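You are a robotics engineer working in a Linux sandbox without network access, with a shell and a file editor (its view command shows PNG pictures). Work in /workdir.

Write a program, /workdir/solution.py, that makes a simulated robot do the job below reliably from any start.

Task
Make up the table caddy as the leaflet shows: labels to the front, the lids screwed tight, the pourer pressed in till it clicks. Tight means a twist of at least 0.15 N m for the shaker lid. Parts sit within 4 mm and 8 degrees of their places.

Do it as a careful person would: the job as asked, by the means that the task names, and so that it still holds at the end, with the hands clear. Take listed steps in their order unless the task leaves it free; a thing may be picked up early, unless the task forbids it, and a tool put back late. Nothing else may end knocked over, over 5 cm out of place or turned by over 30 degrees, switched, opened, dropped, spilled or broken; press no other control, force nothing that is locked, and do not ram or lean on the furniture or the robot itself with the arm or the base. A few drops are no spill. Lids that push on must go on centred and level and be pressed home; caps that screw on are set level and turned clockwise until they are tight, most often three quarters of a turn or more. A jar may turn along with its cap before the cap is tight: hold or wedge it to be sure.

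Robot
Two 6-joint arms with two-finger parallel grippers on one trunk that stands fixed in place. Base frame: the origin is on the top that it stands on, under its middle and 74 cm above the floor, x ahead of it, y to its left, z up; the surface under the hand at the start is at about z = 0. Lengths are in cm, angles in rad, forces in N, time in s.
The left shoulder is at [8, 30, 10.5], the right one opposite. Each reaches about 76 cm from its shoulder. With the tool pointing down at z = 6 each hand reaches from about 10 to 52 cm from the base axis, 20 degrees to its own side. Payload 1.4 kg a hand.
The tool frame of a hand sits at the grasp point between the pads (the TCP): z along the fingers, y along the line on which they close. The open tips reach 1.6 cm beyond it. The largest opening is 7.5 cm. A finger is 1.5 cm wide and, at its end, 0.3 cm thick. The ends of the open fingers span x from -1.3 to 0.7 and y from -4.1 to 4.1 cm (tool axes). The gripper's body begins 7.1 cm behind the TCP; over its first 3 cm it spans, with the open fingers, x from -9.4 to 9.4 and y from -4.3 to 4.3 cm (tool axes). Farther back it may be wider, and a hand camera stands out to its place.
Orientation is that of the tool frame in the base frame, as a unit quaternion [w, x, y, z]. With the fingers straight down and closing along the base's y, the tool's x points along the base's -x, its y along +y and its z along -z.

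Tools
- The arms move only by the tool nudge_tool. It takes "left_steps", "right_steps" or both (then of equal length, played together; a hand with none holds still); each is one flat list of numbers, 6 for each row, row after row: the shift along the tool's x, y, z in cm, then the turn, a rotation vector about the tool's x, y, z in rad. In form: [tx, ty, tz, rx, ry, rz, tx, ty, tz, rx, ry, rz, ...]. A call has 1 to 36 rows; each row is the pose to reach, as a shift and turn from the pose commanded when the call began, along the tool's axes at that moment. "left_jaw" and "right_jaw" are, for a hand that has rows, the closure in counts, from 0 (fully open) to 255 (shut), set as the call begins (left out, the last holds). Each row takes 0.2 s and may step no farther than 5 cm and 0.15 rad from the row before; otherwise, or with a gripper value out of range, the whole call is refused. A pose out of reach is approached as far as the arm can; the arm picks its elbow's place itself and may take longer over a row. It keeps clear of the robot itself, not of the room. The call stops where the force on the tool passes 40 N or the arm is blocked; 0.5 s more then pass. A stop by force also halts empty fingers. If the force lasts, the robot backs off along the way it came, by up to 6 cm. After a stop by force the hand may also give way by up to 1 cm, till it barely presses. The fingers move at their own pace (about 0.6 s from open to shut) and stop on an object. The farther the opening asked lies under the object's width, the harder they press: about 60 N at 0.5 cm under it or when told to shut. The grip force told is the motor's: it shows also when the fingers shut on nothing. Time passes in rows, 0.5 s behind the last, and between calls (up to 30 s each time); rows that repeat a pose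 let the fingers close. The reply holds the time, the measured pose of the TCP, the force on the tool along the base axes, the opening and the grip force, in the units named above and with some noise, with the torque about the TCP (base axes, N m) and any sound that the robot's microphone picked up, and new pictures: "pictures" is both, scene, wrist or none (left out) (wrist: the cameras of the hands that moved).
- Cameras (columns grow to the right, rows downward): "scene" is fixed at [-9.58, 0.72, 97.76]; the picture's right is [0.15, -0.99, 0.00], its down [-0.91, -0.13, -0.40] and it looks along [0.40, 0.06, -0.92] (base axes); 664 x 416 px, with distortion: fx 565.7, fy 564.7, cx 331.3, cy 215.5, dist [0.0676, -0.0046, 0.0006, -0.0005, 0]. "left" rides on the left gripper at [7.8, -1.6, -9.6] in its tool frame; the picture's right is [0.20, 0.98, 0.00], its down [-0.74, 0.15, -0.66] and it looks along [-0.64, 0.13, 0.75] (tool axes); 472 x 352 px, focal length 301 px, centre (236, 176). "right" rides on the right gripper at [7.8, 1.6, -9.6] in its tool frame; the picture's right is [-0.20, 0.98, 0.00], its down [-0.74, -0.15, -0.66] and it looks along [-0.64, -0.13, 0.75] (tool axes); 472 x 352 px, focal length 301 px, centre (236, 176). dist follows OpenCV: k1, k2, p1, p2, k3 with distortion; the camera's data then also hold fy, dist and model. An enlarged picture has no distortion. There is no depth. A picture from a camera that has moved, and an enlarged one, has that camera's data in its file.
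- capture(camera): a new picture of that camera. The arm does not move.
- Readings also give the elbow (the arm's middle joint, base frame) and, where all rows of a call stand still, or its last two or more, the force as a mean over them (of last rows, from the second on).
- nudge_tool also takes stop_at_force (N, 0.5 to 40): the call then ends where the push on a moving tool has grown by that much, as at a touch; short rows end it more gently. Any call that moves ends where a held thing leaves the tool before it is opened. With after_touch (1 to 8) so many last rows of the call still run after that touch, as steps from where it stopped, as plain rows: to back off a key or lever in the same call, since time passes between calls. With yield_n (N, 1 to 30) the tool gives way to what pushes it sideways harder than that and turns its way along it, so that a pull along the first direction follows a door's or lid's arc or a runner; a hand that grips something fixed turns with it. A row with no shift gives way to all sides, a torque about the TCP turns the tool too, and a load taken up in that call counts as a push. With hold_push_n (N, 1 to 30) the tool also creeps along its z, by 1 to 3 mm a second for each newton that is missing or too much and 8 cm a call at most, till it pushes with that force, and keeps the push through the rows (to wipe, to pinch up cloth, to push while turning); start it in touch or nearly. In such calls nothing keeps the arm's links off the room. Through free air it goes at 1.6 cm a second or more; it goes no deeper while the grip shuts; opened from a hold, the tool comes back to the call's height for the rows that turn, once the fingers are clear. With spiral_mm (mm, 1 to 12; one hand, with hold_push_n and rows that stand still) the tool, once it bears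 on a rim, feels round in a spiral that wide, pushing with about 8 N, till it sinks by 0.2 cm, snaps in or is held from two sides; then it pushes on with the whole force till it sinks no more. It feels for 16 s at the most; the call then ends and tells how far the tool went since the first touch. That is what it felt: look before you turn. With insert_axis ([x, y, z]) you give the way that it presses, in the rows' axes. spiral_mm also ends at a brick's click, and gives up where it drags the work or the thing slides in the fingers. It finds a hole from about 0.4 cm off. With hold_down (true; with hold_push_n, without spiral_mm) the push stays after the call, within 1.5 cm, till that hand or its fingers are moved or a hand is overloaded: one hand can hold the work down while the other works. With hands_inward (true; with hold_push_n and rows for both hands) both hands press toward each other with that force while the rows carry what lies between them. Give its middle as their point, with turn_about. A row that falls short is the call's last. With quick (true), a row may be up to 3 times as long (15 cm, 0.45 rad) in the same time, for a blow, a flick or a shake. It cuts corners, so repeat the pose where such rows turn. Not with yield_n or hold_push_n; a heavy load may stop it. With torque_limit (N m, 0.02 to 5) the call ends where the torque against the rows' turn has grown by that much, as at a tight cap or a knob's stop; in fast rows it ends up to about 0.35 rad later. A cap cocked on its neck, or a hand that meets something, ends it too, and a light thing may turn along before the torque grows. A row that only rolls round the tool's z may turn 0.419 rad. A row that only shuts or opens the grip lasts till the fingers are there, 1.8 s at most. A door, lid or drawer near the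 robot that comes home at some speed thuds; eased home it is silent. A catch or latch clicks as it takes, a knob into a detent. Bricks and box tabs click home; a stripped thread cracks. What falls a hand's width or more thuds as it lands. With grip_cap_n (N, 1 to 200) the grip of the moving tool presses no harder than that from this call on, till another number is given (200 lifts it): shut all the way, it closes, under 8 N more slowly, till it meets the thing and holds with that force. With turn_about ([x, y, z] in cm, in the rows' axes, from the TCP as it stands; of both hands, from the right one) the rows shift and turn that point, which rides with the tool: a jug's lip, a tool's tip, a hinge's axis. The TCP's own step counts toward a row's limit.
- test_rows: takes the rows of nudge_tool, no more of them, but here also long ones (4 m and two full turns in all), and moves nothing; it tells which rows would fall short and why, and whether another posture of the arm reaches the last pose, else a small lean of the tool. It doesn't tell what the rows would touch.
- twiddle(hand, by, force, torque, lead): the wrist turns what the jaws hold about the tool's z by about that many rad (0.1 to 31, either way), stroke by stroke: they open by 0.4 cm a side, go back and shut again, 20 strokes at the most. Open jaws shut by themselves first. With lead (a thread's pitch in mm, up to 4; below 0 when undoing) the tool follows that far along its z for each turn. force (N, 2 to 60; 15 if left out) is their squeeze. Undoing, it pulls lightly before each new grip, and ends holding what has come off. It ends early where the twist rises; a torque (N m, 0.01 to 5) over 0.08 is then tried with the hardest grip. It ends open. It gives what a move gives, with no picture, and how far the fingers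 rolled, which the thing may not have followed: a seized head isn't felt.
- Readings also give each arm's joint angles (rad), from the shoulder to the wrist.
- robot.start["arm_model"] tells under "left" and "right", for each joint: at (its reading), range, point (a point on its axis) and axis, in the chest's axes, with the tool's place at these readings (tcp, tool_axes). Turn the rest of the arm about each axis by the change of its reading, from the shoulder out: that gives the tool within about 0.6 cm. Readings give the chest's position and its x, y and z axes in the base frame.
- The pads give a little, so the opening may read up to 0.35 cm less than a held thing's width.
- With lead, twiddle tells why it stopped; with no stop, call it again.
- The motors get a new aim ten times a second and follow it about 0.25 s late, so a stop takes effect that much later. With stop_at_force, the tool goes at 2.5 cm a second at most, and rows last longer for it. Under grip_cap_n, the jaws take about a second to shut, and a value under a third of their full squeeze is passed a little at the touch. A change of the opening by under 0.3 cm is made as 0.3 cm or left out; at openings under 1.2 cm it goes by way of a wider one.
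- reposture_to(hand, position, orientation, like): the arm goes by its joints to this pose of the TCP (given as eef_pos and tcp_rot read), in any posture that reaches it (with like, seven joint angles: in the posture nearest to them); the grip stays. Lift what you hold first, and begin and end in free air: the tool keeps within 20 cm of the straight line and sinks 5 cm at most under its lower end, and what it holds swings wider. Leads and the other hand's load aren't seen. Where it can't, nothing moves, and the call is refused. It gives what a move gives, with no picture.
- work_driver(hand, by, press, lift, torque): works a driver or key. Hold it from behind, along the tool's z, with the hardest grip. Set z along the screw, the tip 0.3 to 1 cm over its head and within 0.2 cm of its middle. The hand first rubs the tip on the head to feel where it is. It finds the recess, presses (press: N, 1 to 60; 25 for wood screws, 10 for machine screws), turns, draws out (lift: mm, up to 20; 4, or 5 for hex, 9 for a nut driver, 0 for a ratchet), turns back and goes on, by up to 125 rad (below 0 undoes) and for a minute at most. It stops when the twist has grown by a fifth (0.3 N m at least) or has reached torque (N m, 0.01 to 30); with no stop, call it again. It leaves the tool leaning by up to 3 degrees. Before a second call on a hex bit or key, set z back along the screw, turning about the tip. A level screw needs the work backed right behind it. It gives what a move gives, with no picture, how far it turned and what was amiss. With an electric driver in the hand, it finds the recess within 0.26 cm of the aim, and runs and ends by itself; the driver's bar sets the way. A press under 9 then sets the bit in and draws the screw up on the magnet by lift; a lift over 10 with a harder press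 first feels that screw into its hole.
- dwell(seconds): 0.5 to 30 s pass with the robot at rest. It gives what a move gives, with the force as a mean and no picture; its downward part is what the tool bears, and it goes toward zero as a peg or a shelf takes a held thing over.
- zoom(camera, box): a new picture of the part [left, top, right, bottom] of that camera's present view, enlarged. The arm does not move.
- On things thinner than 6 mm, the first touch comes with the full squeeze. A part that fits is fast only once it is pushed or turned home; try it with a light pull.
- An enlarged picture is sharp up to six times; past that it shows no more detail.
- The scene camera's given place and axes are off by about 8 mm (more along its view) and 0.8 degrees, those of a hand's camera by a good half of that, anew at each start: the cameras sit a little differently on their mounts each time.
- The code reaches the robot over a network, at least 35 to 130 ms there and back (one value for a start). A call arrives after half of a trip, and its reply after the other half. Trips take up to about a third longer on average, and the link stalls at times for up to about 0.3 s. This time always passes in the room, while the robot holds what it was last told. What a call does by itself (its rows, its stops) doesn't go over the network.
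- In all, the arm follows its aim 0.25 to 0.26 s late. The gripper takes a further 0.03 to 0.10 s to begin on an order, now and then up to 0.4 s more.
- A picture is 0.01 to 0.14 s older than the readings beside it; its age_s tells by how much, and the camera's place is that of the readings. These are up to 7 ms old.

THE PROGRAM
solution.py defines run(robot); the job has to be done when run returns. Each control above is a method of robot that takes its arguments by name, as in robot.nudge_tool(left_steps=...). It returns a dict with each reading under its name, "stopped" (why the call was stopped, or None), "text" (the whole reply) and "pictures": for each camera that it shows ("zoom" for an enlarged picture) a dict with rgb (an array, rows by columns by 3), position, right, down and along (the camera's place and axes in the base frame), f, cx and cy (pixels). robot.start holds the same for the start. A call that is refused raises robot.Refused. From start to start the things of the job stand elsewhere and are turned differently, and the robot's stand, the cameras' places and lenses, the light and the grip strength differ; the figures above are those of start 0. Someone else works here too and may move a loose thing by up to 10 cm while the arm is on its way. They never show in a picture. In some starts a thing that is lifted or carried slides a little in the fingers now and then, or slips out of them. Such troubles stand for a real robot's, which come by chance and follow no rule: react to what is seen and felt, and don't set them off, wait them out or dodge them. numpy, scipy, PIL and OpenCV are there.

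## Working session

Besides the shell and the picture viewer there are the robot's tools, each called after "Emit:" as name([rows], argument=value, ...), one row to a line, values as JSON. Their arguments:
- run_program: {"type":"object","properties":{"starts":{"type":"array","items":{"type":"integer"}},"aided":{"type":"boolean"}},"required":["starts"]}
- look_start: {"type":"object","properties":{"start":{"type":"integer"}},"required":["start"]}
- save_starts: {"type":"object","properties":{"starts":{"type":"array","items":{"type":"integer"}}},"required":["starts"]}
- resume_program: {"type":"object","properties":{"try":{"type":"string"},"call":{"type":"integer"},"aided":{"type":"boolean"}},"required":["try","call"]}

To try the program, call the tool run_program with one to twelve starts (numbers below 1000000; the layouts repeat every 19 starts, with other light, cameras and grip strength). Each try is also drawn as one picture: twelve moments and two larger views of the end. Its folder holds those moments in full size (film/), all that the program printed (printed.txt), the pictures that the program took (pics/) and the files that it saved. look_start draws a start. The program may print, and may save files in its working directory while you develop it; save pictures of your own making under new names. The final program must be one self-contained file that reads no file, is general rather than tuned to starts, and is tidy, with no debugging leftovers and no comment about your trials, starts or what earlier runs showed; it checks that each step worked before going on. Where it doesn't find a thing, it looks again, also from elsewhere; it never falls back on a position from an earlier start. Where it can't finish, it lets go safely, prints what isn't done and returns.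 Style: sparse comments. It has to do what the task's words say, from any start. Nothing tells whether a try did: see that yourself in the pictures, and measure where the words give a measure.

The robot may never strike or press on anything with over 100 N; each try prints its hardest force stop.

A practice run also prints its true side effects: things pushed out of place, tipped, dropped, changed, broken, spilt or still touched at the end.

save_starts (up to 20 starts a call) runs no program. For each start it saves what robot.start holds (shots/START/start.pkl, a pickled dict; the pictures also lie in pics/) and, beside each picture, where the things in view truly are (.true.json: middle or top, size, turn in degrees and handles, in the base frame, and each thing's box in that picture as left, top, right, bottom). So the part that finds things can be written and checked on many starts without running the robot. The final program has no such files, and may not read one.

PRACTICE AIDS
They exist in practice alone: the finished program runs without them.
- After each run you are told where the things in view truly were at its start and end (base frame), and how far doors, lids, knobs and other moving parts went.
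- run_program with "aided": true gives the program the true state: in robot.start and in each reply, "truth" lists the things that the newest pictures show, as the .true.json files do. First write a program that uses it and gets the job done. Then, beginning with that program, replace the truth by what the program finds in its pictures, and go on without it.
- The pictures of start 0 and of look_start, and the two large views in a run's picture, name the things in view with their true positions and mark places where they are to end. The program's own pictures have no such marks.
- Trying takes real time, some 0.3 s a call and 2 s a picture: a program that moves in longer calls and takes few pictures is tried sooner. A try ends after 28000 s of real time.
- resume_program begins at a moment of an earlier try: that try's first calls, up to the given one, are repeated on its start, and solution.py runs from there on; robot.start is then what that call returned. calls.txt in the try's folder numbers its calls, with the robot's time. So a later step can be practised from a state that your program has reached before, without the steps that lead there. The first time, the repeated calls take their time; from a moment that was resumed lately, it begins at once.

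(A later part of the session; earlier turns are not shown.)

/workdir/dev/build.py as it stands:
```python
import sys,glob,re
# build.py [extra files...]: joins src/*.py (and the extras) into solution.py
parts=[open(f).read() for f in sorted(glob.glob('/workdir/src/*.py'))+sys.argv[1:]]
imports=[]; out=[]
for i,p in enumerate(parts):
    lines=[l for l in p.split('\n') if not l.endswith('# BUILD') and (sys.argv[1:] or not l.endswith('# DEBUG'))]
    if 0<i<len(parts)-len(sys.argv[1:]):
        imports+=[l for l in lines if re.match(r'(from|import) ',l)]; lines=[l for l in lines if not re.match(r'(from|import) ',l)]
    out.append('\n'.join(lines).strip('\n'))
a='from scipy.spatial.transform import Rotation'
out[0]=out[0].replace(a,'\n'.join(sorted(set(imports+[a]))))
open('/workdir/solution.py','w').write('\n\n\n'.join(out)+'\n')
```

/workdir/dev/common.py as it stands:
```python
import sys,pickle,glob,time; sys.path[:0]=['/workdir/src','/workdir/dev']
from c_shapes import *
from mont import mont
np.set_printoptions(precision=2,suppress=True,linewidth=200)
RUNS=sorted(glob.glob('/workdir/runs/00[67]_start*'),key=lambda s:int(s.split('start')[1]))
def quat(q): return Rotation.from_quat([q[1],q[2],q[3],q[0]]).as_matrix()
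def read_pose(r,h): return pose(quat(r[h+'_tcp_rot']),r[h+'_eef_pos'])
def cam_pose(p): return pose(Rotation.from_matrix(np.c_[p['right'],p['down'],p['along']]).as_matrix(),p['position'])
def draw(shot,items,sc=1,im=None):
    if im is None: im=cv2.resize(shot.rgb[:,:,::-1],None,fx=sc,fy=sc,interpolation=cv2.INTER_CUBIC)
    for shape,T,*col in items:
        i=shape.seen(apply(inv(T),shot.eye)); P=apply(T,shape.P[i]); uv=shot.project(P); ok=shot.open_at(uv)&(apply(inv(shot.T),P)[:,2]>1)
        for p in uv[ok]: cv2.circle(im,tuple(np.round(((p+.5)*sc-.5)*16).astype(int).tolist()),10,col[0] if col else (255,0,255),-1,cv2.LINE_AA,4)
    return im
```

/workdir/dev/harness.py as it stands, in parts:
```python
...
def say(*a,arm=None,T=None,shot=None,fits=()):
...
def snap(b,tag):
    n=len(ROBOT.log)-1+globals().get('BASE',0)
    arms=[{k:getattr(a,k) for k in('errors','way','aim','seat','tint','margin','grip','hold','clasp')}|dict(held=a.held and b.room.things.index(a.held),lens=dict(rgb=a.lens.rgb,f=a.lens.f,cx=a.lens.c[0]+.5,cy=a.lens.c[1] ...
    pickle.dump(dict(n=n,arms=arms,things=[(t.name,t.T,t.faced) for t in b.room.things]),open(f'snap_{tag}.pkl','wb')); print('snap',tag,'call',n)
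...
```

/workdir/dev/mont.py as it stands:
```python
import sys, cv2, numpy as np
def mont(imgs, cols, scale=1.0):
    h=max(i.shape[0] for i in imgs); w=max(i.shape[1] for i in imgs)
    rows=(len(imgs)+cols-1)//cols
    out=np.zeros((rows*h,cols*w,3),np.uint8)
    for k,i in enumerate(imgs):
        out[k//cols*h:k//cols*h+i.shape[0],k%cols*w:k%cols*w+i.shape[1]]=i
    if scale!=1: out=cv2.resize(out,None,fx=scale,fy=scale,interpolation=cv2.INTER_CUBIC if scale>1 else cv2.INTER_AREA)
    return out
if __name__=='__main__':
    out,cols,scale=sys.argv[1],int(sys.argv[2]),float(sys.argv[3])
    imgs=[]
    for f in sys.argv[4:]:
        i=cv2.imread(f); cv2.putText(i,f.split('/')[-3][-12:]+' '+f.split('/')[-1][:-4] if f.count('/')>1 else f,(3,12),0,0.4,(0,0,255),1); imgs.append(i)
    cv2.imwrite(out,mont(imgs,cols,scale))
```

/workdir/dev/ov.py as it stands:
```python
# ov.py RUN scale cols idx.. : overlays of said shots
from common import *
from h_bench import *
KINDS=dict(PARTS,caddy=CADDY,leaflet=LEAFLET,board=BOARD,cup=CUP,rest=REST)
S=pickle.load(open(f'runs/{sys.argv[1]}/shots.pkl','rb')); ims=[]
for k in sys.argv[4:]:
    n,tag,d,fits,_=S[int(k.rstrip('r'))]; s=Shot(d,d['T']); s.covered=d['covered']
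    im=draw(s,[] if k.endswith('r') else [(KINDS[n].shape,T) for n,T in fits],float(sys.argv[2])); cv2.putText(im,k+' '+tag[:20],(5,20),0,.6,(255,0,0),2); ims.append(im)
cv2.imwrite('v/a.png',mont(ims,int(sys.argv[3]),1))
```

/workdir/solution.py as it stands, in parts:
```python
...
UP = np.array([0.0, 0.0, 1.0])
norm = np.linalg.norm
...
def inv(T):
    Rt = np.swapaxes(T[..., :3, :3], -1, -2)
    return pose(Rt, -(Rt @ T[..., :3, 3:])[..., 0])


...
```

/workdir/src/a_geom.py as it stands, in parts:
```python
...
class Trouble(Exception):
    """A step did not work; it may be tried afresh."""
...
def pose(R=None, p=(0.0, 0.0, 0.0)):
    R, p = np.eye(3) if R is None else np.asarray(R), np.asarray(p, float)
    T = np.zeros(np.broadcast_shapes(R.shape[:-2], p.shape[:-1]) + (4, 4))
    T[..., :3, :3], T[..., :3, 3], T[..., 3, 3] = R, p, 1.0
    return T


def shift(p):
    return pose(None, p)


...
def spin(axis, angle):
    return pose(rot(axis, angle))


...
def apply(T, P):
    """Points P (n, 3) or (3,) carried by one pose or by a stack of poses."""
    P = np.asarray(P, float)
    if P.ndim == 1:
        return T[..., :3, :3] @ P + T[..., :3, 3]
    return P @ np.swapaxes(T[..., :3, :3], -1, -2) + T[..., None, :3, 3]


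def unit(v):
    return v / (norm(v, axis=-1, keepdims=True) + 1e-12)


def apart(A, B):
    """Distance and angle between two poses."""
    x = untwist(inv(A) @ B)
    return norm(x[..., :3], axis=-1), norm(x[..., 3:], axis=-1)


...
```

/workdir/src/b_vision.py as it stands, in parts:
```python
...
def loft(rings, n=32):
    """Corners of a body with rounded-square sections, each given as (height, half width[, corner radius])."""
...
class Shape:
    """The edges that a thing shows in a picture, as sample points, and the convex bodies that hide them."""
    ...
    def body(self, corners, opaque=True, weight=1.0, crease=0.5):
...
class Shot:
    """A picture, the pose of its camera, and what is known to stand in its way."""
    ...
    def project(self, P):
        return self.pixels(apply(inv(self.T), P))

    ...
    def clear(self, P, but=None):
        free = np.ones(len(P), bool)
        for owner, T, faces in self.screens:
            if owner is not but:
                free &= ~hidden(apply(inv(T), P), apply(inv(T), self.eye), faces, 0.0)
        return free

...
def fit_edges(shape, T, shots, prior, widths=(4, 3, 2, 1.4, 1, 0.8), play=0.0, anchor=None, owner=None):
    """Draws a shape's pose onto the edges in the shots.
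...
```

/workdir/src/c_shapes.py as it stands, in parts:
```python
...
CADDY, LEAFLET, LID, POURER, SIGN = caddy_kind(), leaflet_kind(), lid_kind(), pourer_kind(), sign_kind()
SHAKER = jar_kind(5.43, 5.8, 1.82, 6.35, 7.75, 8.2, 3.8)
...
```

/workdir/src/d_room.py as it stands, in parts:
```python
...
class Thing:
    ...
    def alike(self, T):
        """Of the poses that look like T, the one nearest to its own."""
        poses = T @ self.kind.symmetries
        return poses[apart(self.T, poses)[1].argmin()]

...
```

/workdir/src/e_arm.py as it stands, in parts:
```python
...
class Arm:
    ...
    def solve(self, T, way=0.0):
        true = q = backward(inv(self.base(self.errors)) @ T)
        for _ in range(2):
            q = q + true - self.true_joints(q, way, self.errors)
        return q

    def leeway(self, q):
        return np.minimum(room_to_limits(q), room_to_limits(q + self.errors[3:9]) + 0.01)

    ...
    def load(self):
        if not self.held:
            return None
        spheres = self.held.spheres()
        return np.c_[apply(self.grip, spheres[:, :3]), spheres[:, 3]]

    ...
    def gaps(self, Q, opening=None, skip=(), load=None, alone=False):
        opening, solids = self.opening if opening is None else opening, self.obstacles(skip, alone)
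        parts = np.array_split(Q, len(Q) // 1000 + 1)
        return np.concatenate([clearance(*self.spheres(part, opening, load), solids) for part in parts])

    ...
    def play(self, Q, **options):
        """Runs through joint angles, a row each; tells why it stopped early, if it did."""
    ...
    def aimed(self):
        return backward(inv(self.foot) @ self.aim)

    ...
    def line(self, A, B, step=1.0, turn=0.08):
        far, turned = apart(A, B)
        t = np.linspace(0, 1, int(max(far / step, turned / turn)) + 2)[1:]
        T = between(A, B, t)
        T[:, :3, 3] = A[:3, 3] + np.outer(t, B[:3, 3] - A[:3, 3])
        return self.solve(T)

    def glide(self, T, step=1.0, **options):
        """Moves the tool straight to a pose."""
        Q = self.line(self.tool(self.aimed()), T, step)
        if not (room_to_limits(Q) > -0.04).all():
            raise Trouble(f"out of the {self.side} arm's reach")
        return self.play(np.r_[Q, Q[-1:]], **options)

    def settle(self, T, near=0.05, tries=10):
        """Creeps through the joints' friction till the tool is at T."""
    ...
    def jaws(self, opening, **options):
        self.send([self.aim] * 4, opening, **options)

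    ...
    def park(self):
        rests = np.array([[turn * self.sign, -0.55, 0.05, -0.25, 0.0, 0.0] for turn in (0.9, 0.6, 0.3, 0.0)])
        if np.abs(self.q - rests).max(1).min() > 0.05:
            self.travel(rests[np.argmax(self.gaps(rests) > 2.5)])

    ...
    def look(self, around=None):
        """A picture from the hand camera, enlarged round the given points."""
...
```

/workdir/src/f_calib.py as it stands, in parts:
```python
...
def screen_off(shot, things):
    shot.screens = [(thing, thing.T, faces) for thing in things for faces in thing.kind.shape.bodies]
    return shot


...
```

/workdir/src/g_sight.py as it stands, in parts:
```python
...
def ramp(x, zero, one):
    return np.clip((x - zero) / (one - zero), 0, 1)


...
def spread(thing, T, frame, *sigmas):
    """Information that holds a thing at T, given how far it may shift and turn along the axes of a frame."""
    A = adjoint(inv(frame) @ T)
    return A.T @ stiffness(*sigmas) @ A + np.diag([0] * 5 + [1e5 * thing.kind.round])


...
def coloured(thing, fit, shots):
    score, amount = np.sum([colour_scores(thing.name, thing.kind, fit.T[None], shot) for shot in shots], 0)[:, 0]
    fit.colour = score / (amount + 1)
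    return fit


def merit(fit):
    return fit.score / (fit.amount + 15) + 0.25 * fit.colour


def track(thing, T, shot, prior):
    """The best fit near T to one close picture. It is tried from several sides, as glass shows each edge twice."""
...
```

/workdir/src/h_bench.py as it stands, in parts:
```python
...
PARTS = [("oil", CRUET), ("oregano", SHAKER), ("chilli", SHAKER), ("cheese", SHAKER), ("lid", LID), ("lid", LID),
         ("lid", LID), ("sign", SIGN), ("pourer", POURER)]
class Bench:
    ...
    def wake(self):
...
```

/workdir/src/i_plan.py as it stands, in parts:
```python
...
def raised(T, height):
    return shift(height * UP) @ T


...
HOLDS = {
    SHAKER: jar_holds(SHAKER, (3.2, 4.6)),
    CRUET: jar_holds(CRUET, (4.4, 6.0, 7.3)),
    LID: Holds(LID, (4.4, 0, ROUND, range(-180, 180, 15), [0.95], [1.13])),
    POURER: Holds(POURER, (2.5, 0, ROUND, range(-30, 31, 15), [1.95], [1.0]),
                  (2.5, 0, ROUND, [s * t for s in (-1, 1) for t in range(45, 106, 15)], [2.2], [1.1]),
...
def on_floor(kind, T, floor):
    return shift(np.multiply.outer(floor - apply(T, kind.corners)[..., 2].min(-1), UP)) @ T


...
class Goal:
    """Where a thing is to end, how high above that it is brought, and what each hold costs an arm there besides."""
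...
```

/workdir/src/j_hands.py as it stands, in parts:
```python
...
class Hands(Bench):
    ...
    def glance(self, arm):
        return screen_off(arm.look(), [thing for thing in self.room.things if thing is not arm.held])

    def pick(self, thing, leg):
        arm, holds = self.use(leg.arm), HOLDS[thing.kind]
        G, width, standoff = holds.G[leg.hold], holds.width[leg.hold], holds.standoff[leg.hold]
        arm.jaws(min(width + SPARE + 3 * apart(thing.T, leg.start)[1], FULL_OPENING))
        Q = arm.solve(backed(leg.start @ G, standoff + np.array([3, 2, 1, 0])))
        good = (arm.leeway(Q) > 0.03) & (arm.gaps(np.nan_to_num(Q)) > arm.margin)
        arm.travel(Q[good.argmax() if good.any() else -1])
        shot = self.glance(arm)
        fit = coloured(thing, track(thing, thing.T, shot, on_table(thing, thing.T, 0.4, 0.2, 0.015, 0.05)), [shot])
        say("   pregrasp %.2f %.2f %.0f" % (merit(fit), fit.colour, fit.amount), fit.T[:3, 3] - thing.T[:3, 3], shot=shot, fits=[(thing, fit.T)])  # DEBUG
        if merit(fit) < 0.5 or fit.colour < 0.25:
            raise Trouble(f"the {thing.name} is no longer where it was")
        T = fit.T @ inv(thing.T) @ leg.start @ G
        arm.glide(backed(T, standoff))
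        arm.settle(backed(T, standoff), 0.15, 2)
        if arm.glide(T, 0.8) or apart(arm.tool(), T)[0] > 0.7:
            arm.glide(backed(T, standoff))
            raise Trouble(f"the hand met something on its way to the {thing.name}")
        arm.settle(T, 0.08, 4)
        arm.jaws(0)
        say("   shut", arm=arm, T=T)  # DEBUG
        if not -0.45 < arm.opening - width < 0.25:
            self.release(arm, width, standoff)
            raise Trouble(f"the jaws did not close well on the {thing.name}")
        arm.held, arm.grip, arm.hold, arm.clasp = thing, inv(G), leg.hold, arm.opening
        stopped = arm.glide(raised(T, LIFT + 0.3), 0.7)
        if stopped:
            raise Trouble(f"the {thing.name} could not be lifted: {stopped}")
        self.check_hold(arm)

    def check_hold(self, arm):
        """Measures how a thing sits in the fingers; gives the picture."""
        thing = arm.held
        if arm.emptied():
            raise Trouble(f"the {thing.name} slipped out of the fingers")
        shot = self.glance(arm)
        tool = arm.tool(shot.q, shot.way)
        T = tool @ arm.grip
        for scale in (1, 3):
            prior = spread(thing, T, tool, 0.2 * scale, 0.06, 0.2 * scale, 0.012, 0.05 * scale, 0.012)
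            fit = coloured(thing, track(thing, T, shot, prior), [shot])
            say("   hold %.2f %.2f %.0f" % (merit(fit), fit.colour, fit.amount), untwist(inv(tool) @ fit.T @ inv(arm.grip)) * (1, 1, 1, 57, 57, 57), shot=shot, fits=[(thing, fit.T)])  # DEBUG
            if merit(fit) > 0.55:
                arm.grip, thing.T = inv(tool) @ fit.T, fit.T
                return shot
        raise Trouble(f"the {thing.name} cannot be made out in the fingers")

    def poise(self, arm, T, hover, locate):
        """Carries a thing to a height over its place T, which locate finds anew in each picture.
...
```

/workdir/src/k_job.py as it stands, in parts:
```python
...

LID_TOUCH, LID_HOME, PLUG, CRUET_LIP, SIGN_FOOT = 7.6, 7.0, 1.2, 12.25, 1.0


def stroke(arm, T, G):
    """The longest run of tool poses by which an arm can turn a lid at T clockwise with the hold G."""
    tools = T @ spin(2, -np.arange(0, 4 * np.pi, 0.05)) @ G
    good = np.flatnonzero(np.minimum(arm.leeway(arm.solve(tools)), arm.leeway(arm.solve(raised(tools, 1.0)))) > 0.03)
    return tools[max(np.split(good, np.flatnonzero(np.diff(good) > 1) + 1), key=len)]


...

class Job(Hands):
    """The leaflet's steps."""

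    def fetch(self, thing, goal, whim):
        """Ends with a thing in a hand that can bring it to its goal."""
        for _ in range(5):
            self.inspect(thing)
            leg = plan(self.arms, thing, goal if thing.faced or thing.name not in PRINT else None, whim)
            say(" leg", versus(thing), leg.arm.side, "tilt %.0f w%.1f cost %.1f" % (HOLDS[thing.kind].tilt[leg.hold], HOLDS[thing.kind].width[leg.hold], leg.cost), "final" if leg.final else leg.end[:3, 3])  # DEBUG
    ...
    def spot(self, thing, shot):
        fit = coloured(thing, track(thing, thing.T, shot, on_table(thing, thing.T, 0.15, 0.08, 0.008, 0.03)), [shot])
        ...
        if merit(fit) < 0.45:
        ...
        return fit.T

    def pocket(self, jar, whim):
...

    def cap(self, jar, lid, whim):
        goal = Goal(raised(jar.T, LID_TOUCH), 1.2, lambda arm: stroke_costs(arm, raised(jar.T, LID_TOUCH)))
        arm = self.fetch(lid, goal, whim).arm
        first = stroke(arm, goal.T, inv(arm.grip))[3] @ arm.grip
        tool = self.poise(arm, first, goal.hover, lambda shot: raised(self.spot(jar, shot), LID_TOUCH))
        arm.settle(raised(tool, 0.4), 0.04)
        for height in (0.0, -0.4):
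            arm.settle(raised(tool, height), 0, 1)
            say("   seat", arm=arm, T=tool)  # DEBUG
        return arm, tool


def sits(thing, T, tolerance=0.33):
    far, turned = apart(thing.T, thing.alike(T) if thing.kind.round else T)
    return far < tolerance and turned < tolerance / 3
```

```bash
cd /workdir && python - <<'E'
import re
def sub(f,a,b,n=1):
    s=open(f).read(); assert s.count(a)>=1,(f,a); open(f,'w').write(s.replace(a,b) if n==0 else s.replace(a,b,n))
sub('src/i_plan.py','    return shift(height * UP) @ T','    return shift(np.multiply.outer(height, UP)) @ T')
sub('src/i_plan.py','    return shift(np.multiply.outer(floor - apply(T, kind.corners)[..., 2].min(-1), UP)) @ T','    return raised(T, floor - apply(T, kind.corners)[..., 2].min(-1))')
sub('src/j_hands.py','screen_off(arm.look(), [thing for thing in self.room.things if thing is not arm.held])','screen_off(arm.look(), self.room.things)')
sub('src/j_hands.py','standoff + np.array([3, 2, 1, 0])','standoff + np.array([1.5, 0.7, 0])')
sub('src/j_hands.py','if merit(fit) < 0.5 or fit.colour < 0.25:','if merit(fit) < 0.5:')
sub('src/j_hands.py','''                arm.grip, thing.T = inv(tool) @ fit.T, fit.T
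                return shot''','''                arm.grip, thing.T = inv(tool) @ fit.T, fit.T
                return screen_off(shot, self.room.things)''')
s=open('src/k_job.py').read()
a=s.index('def stroke(arm'); b=s.index('class Job')
s=s[:a]+'''def stroke(arm, T, G, skip):
    """The longest run of tool poses by which an arm can turn a lid at T clockwise with the hold G."""
    tools = T @ spin(2, -np.arange(0, 4 * np.pi, TURN)) @ G
    Q = arm.solve(np.array([tools, raised(tools, 1.2), raised(tools, -1.2)]))
    good = np.flatnonzero((arm.leeway(Q).min(0) > 0.03) & (arm.gaps(np.nan_to_num(Q[0]), 6.2, skip, alone=True) > 0.5))
    return tools[max(np.split(good, np.flatnonzero(np.diff(good) > 1) + 1), key=len)]


def stroke_costs(arm, T, skip):
    holds = HOLDS[LID]
    cost = np.full(len(holds.G), np.inf)
    for tilt in (-30, -15, 0, 15):
        angle = TURN * len(stroke(arm, T, holds.G[holds.tilt == tilt][0], skip))
        cost[holds.tilt == tilt] = 5 * ramp(angle, 4, 1) + abs(tilt) / 30 if angle > 0.9 else np.inf
    return cost


'''+s[b:]
s=s.replace('SIGN_FOOT = 7.6, 7.0, 1.2, 12.25, 1.0','SIGN_FOOT = 7.6, 7.0, 1.2, 12.25, 1.0\nTURN, PITCH = 0.04, 0.04')
a=s.index('    def cap('); b=s.index('def sits')
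s=s[:a]+'''    def cap(self, jar, lid, whim):
        start = raised(jar.T, LID_TOUCH)
        goal = Goal(start, 1.4, lambda arm: stroke_costs(arm, start, (jar, lid)))
        arm = self.fetch(lid, goal, whim).arm
        first = stroke(arm, start, inv(arm.grip), (jar, lid))[3] @ arm.grip
        tool = self.poise(arm, first, goal.hover, lambda shot: raised(self.spot(jar, shot), LID_TOUCH))
        arm.settle(raised(tool, 0.8), 0.04)
        for height in (0.4, 0.0, -0.4):
            arm.settle(raised(tool, height), 0, 1)
            say("   seat", arm=arm, T=tool)  # DEBUG
        return arm, tool @ arm.grip

    def screw(self, arm, jar, lid, T):
        """Turns a held lid at T clockwise, stroke by stroke, till it resists."""
        G, arm.held = inv(arm.grip), None
        for _ in range(20):
            tools = stroke(arm, T, G, (jar, lid))
            k = apart(arm.tool(), tools)[1].argmin()
            if arm.opening > 5:
                arm.play(arm.solve(tools[k::-3]))
                arm.settle(tools[0], 0.08, 3)
                arm.jaws(0)
                k = 0
                say("   regrip", arm=arm, T=tools[0])  # DEBUG
            for part in np.array_split(tools[k:], (len(tools) - k + 35) // 36):
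                sink = PITCH * TURN * np.arange(len(part))
                stopped = arm.play(arm.solve(raised(part, T[2, 3] - (part[0] @ inv(G))[2, 3] - 0.5 - sink)), torque_limit=0.12)
                T = raised(T, -sink[-1])
                say("   turn %.2f" % T[2, 3], arm=arm, T=part[-1])  # DEBUG
                if stopped or arm.reply[arm.side + "_wrist_torque"][2] > 0.17:
                    return T
            arm.glide(raised(arm.tool(arm.aimed()), 0.5))
            arm.jaws(6)
            G = HOLDS[LID].G[arm.hold]
        raise Trouble("the lid does not take")


'''+s[b:]
open('src/k_job.py','w').write(s)
E
cat > dev/x4.py <<'E'
LOUD=1
def tr(*names):
    ROBOT.capture(camera='scene')
    return ' | '.join('%s %s y%.0f t%d'%(t['name'].split()[-1],t['centre'],t['yaw'],t['tilt']) for t in ROBOT.truth if any(n in t['name'] for n in names) and abs(t['centre'][1]-8)<14)
def run(robot):
    global LOUD
    b=Job(robot); b.wake(); LINES.clear()
    for n in('cheese','chilli','oregano'): b.pocket(b.room[n],0)
    a=b.arms[0]; a.other.park(); a.park(); a.jaws(7); snap(b,'jars')
    LOUD=3
    jar=b.room['cheese']; lid=min((t for t in b.room.things if t.kind is LID),key=lambda t:norm(t.middle-jar.middle))
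    arm,T=b.cap(jar,lid,0); G=inv(arm.grip)
    T=b.screw(arm,jar,lid,T); say(tr('cheese','caddy','lid'))
    snap(b,'snug')
    L=Thing('lid',LID,arm.tool()@inv(HOLDS[LID].G[arm.hold])).alike(T); G=HOLDS[LID].G[arm.hold]
    arm.glide(raised(L@G,-1.4),.4); say('press',arm=arm,T=L@G)
    for k in range(1,25):
        arm.play(arm.solve(raised(L@spin(2,[-.015*k]*3)@G,-1.4))); say('k',k,tr('cheese','caddy','lid'),arm=arm,T=L@G)
        if arm.reply[arm.side+'_wrist_torque'][2]>.8: break
    arm.glide(raised(arm.tool(arm.aimed()),1.4)); arm.jaws(6)
E
python dev/build.py dev/x4.py dev/harness.py
```

```text
(no output)
```

Emit:
run_program(starts=[4], aided=true)

```text
start 4: the program ran to its end; ended at 664 s after 387 calls; force stops 0; side effects: caddy oregano is still touched; picture: runs/014_start4/film.png
truly, at the start (base frame, cm): cheese shaker middle [41.0, 29.7, 4.9], turned 96.0 degrees; chilli shaker middle [34.8, 38.8, 4.9], turned 16.0 degrees; oregano shaker middle [36.4, -26.6, 4.9], turned 52.0 degrees; oil cruet middle [27.9, -13.6, 7.1], turned 173.0 degrees; table number sign middle [28.7, -20.9, 8.4], turned -94.0 degrees; shaker lid middle [26.0, 29.9, 1.7], turned 25.0 degrees; shaker lid middle [25.7, 40.2, 1.7], turned -90.0 degrees; shaker lid middle [19.8, -17.3, 1.7], turned -165.0 degrees; oil pourer middle [21.5, -24.9, 4.1], turned -94.0 degrees; white parts board middle [31.7, 36.0, 0.4], turned -90.0 degrees; sign rest middle [28.8, -20.8, 2.6], turned -94.0 degrees; grey parts board middle [29.3, -20.9, 1.1], turned -94.0 degrees; napkin middle [31.2, -47.1, 1.6], its own corners [[35.2, -50.3, 0.1], [30.0, -56.2, 1.6], [20.8, -44.1, 0.1], [41.0, -34.5, 0.1]], 34% lying open; table caddy middle [32.7, 8.0,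 2.5], turned -90.0 degrees; caddy leaflet middle [55.9, 3.1, 13.3], turned -86.0 degrees
truly, at the end (base frame, cm): cheese shaker middle [31.4, 19.7, 5.1], turned -90.0 degrees; chilli shaker middle [31.4, 11.8, 5.1], turned -90.0 degrees; oregano shaker middle [31.7, 4.3, 7.4], turned -90.0 degrees; oil cruet middle [27.9, -13.6, 7.1], turned 173.0 degrees; table number sign middle [28.7, -20.9, 8.4], turned -94.0 degrees; shaker lid middle [26.0, 29.9, 1.7], turned 25.0 degrees; shaker lid middle [25.7, 40.2, 1.7], turned -90.0 degrees; table caddy middle [32.7, 8.0, 2.5], turned -90.0 degrees; caddy leaflet middle [55.9, 3.1, 13.3], turned -86.0 degrees; sign rest middle [28.8, -20.8, 2.6], turned -94.0 degrees; grey parts board middle [29.3, -20.9, 1.1], turned -94.0 degrees; white parts board middle [31.7, 36.0, 0.4], turned -90.0 degrees
74  leg cheese d[0.08 0.06 0.  ] t0/0 y-1 faced left tilt 0 w4.6 cost 2.8 final
121  leg chilli d[ 0.04 -0.13  0.  ] t0/0 y1 faced left tilt 0 w4.6 cost 1.3 final
166  leg oregano d[ 0.02 -0.01  0.  ] t0/0 y1 faced right tilt 0 w4.6 cost 8.3 [19.    1.91  0.  ]
198  leg oregano d[ 0.06 -0.12  0.  ] t0/0 y-0 faced right tilt -30 w4.6 cost 1.8 final
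Traceback (most recent call last):
  File "solution.py", line 1941, in run
    try: _run(R)
         ~~~~^^^
  File "solution.py", line 1869, in run
    for n in('cheese','chilli','oregano'): b.pocket(b.room[n],0)
                                           ~~~~~~~~^^^^^^^^^^^^^
  File "solution.py", line 1808, in pocket
    tool = self.feed(arm, tool, CADDY_TOP - POCKET_FLOOR, 0.12)
  File "solution.py", line 1717, in feed
    raise Trouble(f"the {arm.held.name} does not go in")
<run_path>.Trouble: the oregano does not go in

calls 388 cpu 76
```

```bash
cd /workdir && awk '$1>=198 && $1<262' runs/014_start4/lines.txt | cut -c1-170; tail -4 runs/014_start4/lines.txt
```

```text
198    measure oregano 2 0.74 0.64 301 0.55 #31 BAD oregano d[ 0.06 -0.12  0.  ] t0/0 y-90 faced
198  leg oregano d[ 0.06 -0.12  0.  ] t0/0 y-0 faced right tilt -30 w4.6 cost 1.8 final
201    pregrasp 0.73 0.64 145 [0.1  0.03 0.28] #32 oregano d[ 0.19 -0.09  0.28] t0/0 y0 faced
210    shut F [1.0, 0.5, 0.5] Mz -0.04 op 4.56 err [-0.    0.11  0.04] 0.1
212    hold 0.67 0.47 92 [ 0.24  0.05 -0.24 -0.11  0.28  0.37] #33 BAD oregano d[ 0.42 -0.25  0.44] t1/1 y-0 faced
214    hold 0.64 0.54 93 [ 0.04 -0.06 -0.04  0.31 -0.04 -0.39] #34 BAD oregano d[-0.36 -0.2   0.29] t1/1 y1 faced
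214    caddy 0.81 182 [-0.03 -0.02  0.09  0.04 -0.15  0.14] #35 caddy d[-0.02 -0.11 -0.14] t0/0 y0
214    poise F [-1.0, -1.6, -2.0] Mz -0.02 op 4.56 err [-0.57 -0.25 -0.42] 1.7
218    hold 0.62 0.51 93 [-0.01  0.    0.    0.13 -0.01  0.02] #36 BAD oregano d[-0.38 -0.21  0.3 ] t0/2 y0 faced
218    caddy 0.82 167 [-0.04  0.04  0.12  0.13 -0.2   0.08] #37 caddy d[-0.04 -0.05 -0.11] t0/0 y0
218    poise F [2.3, 3.4, -1.3] Mz 0.01 op 4.56 err [0.07 0.02 0.02] 0.2
228    over F [0.3, 1.6, 2.5] Mz -0.01 op 4.56 err [0.   0.04 0.07] 0.3
229    feed F [-0.2, 1.2, 3.3] Mz -0.05 op 4.56 err [0.02 0.02 0.33] 0.3
230    feed F [-1.0, 1.5, 7.4] Mz -0.02 op 4.56 err [ 0.05 -0.04  0.61] 0.7
231    feed F [-1.8, 0.6, 10.9] Mz -0.07 op 4.56 err [ 0.06 -0.07  0.97] 0.9
241    over F [-1.3, -2.2, 3.8] Mz -0.06 op 4.56 err [ 0.05  0.1  -0.02] 0.3
242    feed F [-1.5, -0.3, 5.1] Mz -0.02 op 4.56 err [0.05 0.1  0.27] 0.3
243    feed F [-1.0, 0.1, 9.0] Mz -0.06 op 4.56 err [0.02 0.08 0.6 ] 0.7
244    feed F [-2.3, -0.6, 10.8] Mz -0.05 op 4.56 err [0.04 0.04 0.92] 0.9
254    over F [0.4, 0.8, 6.0] Mz 0.03 op 4.56 err [ 0.12  0.23 -0.02] 0.3
255    feed F [-0.5, 0.8, 7.4] Mz -0.04 op 4.56 err [0.12 0.18 0.28] 1.1
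256    feed F [-0.4, 0.4, 8.1] Mz 0.01 op 4.56 err [0.08 0.19 0.57] 1.0
257    feed F [-0.5, 0.9, 12.6] Mz 0.0 op 4.56 err [0.09 0.14 0.92] 1.2
384    over F [-0.2, -0.7, 18.4] Mz -0.06 op 4.56 err [ 0.18  0.34 -0.26] 0.5
385    feed F [0.7, 0.9, 19.1] Mz -0.01 op 4.56 err [0.16 0.27 0.04] 0.7
386    feed F [-1.0, -0.1, 20.2] Mz -0.04 op 4.56 err [0.1  0.24 0.36] 0.9
387    feed F [0.3, -1.0, 22.0] Mz -0.08 op 4.56 err [-0.01  0.19  0.6 ] 0.8
```

```bash
cd /workdir && export OMP_NUM_THREADS=1 && python dev/ov.py 014_start4 1.4 2 32 33 36 36r
```

```text
(no output)
```

View /workdir/v/a.png

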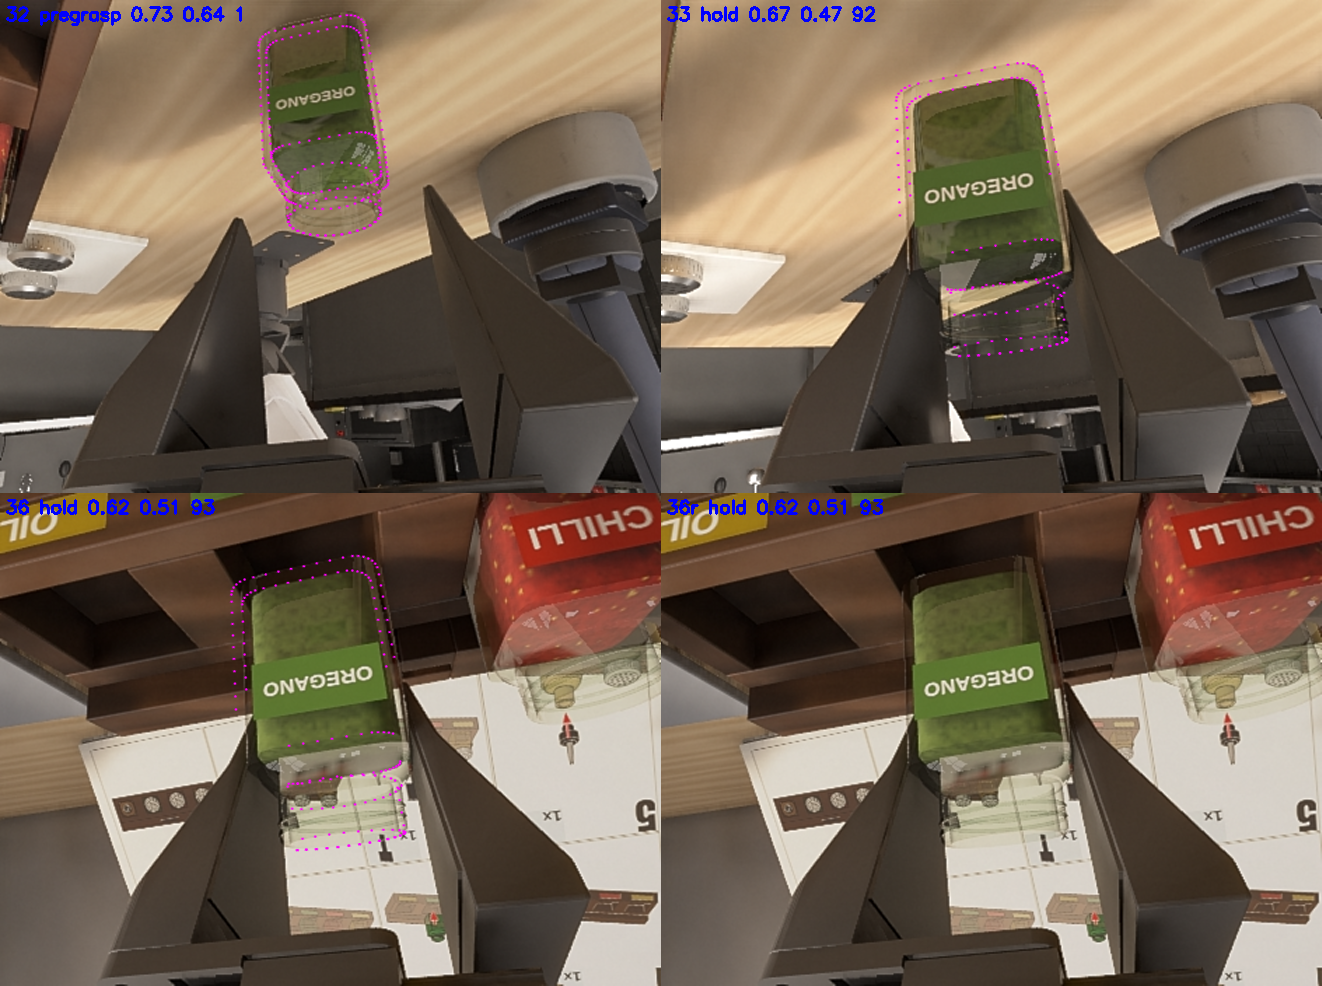

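```bash
cd /workdir && export OMP_NUM_THREADS=1 && cat dev/common.py | head -30; cat > dev/h1.py <<'E'
from common import *
from k_job import *
np.set_printoptions(precision=2,suppress=True,linewidth=200)
KINDS=dict(PARTS,caddy=CADDY)
class A: pass
for run,ids in (('013_start4',(5,6,16,17,27,28)),('014_start4',(5,6,27,28,33,34,36))):
  S=pickle.load(open(f'runs/{run}/shots.pkl','rb')); L=pickle.load(open(f'runs/{run}/log.pkl','rb'))
  for k in ids:
    n,tag,d,fits,truth=S[k]
    if not tag.startswith('hold'): continue
    s=Shot(d,d['T']); s.covered=d['covered']; s.arm=A(); s.arm.tint=d['tint']
    name,T=fits[0]; th=Thing(name,KINDS[name],T); t=[t for t in truth if name in t['name']][0]
    out=[]
    for sig in (0.15,0.3):
        f=coloured(th,track(th,T,s,spread(th,T,shift(th.middle),sig,sig,sig,.015,.015,.015)),[s])
        out+=['%.2f %.2f'%(f.support,f.colour),apply(f.T,th.kind.middle)-t['centre']]
    print(run[:3],k,d['side'],tag,th.middle-t['centre'],*out)
E
cd dev && cd .. && python dev/h1.py
```

```text
import sys,pickle,glob,time; sys.path[:0]=['/workdir/src','/workdir/dev']
from c_shapes import *
from mont import mont
np.set_printoptions(precision=2,suppress=True,linewidth=200)
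RUNS=sorted(glob.glob('/workdir/runs/00[67]_start*'),key=lambda s:int(s.split('start')[1]))
def quat(q): return Rotation.from_quat([q[1],q[2],q[3],q[0]]).as_matrix()
def read_pose(r,h): return pose(quat(r[h+'_tcp_rot']),r[h+'_eef_pos'])
def cam_pose(p): return pose(Rotation.from_matrix(np.c_[p['right'],p['down'],p['along']]).as_matrix(),p['position'])
def draw(shot,items,sc=1,im=None):
    if im is None: im=cv2.resize(shot.rgb[:,:,::-1],None,fx=sc,fy=sc,interpolation=cv2.INTER_CUBIC)
    for shape,T,*col in items:
        i=shape.seen(apply(inv(T),shot.eye)); P=apply(T,shape.P[i]); uv=shot.project(P); ok=shot.open_at(uv)&(apply(inv(shot.T),P)[:,2]>1)
        for p in uv[ok]: cv2.circle(im,tuple(np.round(((p+.5)*sc-.5)*16).astype(int).tolist()),10,col[0] if col else (255,0,255),-1,cv2.LINE_AA,4)
    return im
013 5 left hold 0.70 0.62 105 [0.03 0.08 0.06] 0.62 0.62 [0.03 0.08 0.06] 0.62 0.62 [0.03 0.08 0.06]
013 6 left hold 0.89 0.91 105 [ 0.01 -0.17  0.19] 0.76 0.91 [ 0.01 -0.17  0.19] 0.76 0.91 [ 0.01 -0.17  0.19]
013 16 left hold 0.80 0.68 104 [ 0.01 -0.17  0.17] 0.72 0.69 [ 0.01 -0.17  0.17] 0.72 0.69 [ 0.01 -0.17  0.17]
013 17 left hold 0.79 0.71 103 [-0.03 -0.13  0.1 ] 0.70 0.71 [-0.03 -0.13  0.1 ] 0.70 0.71 [-0.03 -0.13  0.1 ]
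013 27 right hold 0.75 0.93 83 [ 0.35  0.08 -0.23] 0.60 0.93 [ 0.34  0.09 -0.23] 0.60 0.93 [ 0.34  0.08 -0.23]
013 28 right hold 0.64 0.59 84 [-0.   -0.04 -0.13] 0.58 0.59 [-0.   -0.04 -0.13] 0.58 0.59 [-0.   -0.04 -0.13]
014 5 left hold 0.69 0.61 106 [0.12 0.06 0.11] 0.62 0.61 [0.12 0.05 0.11] 0.61 0.61 [0.12 0.06 0.11]
014 6 left hold 0.90 0.93 111 [ 0.14 -0.13  0.23] 0.76 0.93 [ 0.14 -0.13  0.23] 0.76 0.93 [ 0.14 -0.13  0.23]
014 27 right hold 0.78 0.84 94 [ 0.12 -0.13  0.16] 0.67 0.84 [ 0.12 -0.13  0.17] 0.67 0.84 [ 0.12 -0.13  0.17]
014 28 right hold 0.68 0.56 94 [-0.   -0.18  0.4 ] 0.63 0.56 [-0.   -0.18  0.41] 0.62 0.56 [-0.   -0.18  0.41]
014 33 right hold 0.67 0.47 92 [ 0.42 -0.25  0.44] 0.65 0.47 [ 0.44 -0.26  0.45] 0.65 0.47 [ 0.44 -0.26  0.45]
014 34 right hold 0.64 0.54 93 [-0.36 -0.2   0.29] 0.63 0.56 [-0.31  0.07  0.27] 0.61 0.60 [-0.31  0.08  0.27]
014 36 right hold 0.62 0.51 93 [-0.38 -0.21  0.3 ] 0.63 0.54 [-0.34  0.06  0.29] 0.57 0.52 [-0.32 -0.24  0.27]
```

```bash
cd /workdir && export OMP_NUM_THREADS=1 && cat > dev/h2.py <<'E'
from common import *
from k_job import *
KINDS=dict(PARTS,caddy=CADDY)
ims=[]
for run,k in (('014_start4',36),('014_start4',33),('013_start4',27)):
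    S=pickle.load(open(f'runs/{run}/shots.pkl','rb'))
    n,tag,d,fits,truth=S[k]
    s=Shot(d,d['T']); s.covered=d['covered']
    name,T=fits[0]; th=Thing(name,KINDS[name],T); t=[t for t in truth if name in t['name']][0]
    T=shift(t['centre']-th.middle+np.array([0,0,0]))@T
    im=draw(s,[(th.kind.shape,T)],3.5); c=(s.project(th.middle)*3.5).astype(int)
    x0,y0=max(c[0]-260,0),max(c[1]-430,0); ims.append(im[y0:y0+860,x0:x0+520])
cv2.imwrite('v/a.png',mont(ims,3,1))
E
python dev/h2.py
```

```text
(no output)
```

View /workdir/v/a.png

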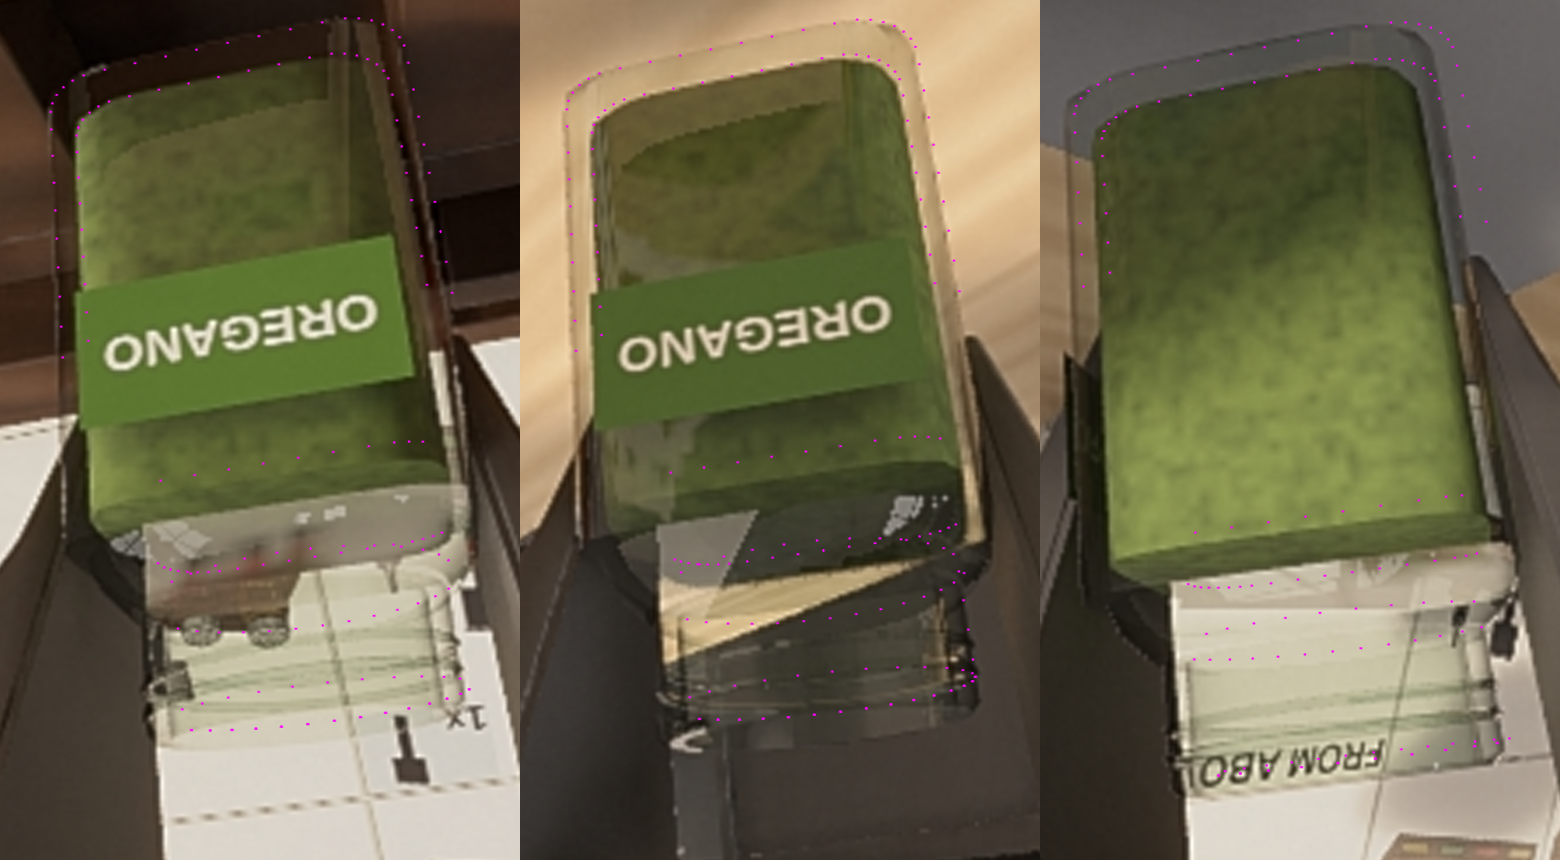

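```bash
cd /workdir && export OMP_NUM_THREADS=1 && cat > dev/m5.py <<'E'
from common import *
from k_job import *
import c_shapes
def jar(level=5.43,bottom=.4,half=2.05,shoulder=5.8,neck=1.82,foot=6.35,lip=7.75,g0=-.03,gr=.85,cr=.82):
    contents = loft([(bottom, half, cr), (level, half, cr)])
    glass = loft([(g0, 2.05, 0.82), (0.15, 2.3, gr), (shoulder, 2.3, gr), (foot + 0.1, neck + 0.08)])
    shape = Shape(0.4).body(contents).body(glass, opaque=False, weight=0.5, crease=np.pi)
    shape.body(loft([(foot, neck), (lip, neck)]), opaque=False, weight=0.5, crease=np.pi)
    shape.line(loft([(lip, neck)]), weight=0.4)
    return shape
D={}
for run in sys.argv[1:]:
  for n,tag,d,fits,truth in pickle.load(open(f'runs/{run}/shots.pkl','rb')):
    name,T=fits[0]
    if name not in('cheese','chilli','oregano'): continue
    t=[t for t in truth if name in t['name']][0]; s=Shot(d,d['T']); s.covered=d['covered']
    T=shift(t['centre']-apply(T,SHAKER.middle))@T
    D.setdefault(name,[]).append((s,T))
def sc(name,**k):
    sh=jar(**k); out=[]
    for s,T in D[name]:
        th=Thing(name,SHAKER,T); ray=unit(th.middle-s.eye); F=pose(Rotation.align_vectors([ray],[UP])[0].as_matrix(),th.middle)
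        scale=s.f/norm(th.middle-s.eye)
        f=fit_edges(sh,T,[s],spread(th,T,F,.15,.15,.03,.01,.01,.01),np.array([.15,.1,.06,.04,.04])*scale)
        out.append(f.score)
    return np.mean(out)
for p,vals in (('level',np.arange(5.2,6.01,.1)),('bottom',np.arange(.2,.71,.1)),('half',np.arange(1.95,2.16,.05)),('lip',np.arange(7.6,8.31,.1))):
    print(p,vals)
    for name in D: print('  ',name,len(D[name]),np.array([sc(name,**{p:v}) for v in vals]).round(1))
E
python dev/m5.py 013_start4 014_start4
```

```text
level [5.2 5.3 5.4 5.5 5.6 5.7 5.8 5.9 6. ]
   oregano 25 [63.4 63.6 67.6 69.9 71.2 68.9 66.1 64.5 64.4]
   cheese 16 [64.8 68.7 73.8 77.6 77.4 74.2 69.1 70.  68.5]
   chilli 18 [66.1 68.6 74.9 79.1 78.8 71.5 68.  69.  68. ]
bottom [0.2 0.3 0.4 0.5 0.6 0.7]
   oregano 25 [69.7 69.9 69.2 68.  66.4 64.9]
   cheese 16 [75.5 75.  74.9 76.4 74.9 72.9]
   chilli 18 [78.7 77.7 77.9 76.  74.  74. ]
half [1.95 2.   2.05 2.1  2.15]
   oregano 25 [52.5 57.5 69.2 61.7 54.9]
   cheese 16 [53.1 60.8 74.9 69.3 60.2]
   chilli 18 [56.5 64.5 77.9 69.9 64. ]
lip [7.6 7.7 7.8 7.9 8.  8.1 8.2 8.3]
   oregano 25 [68.8 68.8 70.  68.9 66.6 66.  66.3 66.1]
   cheese 16 [75.4 75.3 75.7 74.8 73.7 72.9 73.3 71.8]
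   chilli 18 [76.9 77.3 78.4 77.8 75.  73.8 74.5 73.5]
```

```bash
cd /workdir && export OMP_NUM_THREADS=1 && python - <<'E'
s=open('dev/m5.py').read()
s=s[:s.index("for p,vals")]
s=s.replace("g0=-.03,gr=.85,cr=.82)","g0=-.03,gr=.85,cr=.82,top=0,gh=2.3,g1=.15,gb=2.05,nb=.1)").replace("    return shape\n","    if top: shape.line(loft([(top, neck)]), weight=0.4)\n    return shape\n").replace("(g0, 2.05, 0.82), (0.15, 2.3, gr), (shoulder, 2.3, gr), (foot + 0.1,","(g0, gb, 0.82), (g1, gh, gr), (shoulder, gh, gr), (foot + nb,")
s+='''
P=dict(level=5.55,bottom=.45,half=2.05,shoulder=5.8,neck=1.82,foot=6.35,lip=7.8,g0=-.03,gr=.85,cr=.82,top=8.2,gh=2.3,g1=.15,gb=2.05,nb=.1)
def tot(P): return np.mean([sc(n,**P) for n in D])
for it in range(2):
  for p,st in dict(level=.05,bottom=.05,half=.02,shoulder=.08,neck=.04,foot=.1,lip=.08,g0=.04,gr=.08,cr=.08,top=.06,gh=.03,g1=.06,gb=.08,nb=.1).items():
    vals=P[p]+st*np.arange(-2,3); r=np.array([tot({**P,p:v}) for v in vals]); P[p]=vals[r.argmax()]
    if it: print(p,vals,r.round(1))
'''
open('dev/m6.py','w').write(s)
E
time python dev/m6.py 013_start4 014_start4
```

```text
level [5.45 5.5  5.55 5.6  5.65] [77.4 82.1 85.2 83.7 79.7]
bottom [0.3  0.35 0.4  0.45 0.5 ] [84.6 85.3 85.2 84.4 83.5]
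half [2.01 2.03 2.05 2.07 2.09] [72.3 79.5 85.3 80.  72.6]
shoulder [5.8  5.88 5.96 6.04 6.12] [83.7 84.2 85.3 84.5 83.4]
neck [1.78 1.82 1.86 1.9  1.94] [82.  84.  85.3 81.9 78.5]
foot [6.25 6.35 6.45 6.55 6.65] [84.3 84.7 85.3 85.3 83. ]
lip [7.72 7.8  7.88 7.96 8.04] [81.7 82.8 85.3 81.3 80. ]
g0 [-0.15 -0.11 -0.07 -0.03  0.01] [85.1 85.3 85.3 85.2 85.1]
gr [0.69 0.77 0.85 0.93 1.01] [83.4 85.1 85.3 84.  82.6]
cr [0.66 0.74 0.82 0.9  0.98] [75.7 81.1 85.3 80.8 78.1]
top [7.96 8.02 8.08 8.14 8.2 ] [85.5 85.2 85.3 85.  84.7]
gh [2.24 2.27 2.3  2.33 2.36] [80.7 82.8 85.5 84.3 79.3]
g1 [-0.03  0.03  0.09  0.15  0.21] [85.  85.8 85.5 85.2 84.1]
gb [2.05 2.13 2.21 2.29 2.37] [85.9 85.9 85.8 84.8 80.3]
nb [-0.1  0.   0.1  0.2  0.3] [86.3 86.5 85.9 84.8 84.3]
real	1m36.598s
user	1m36.048s
sys	0m0.372s
```

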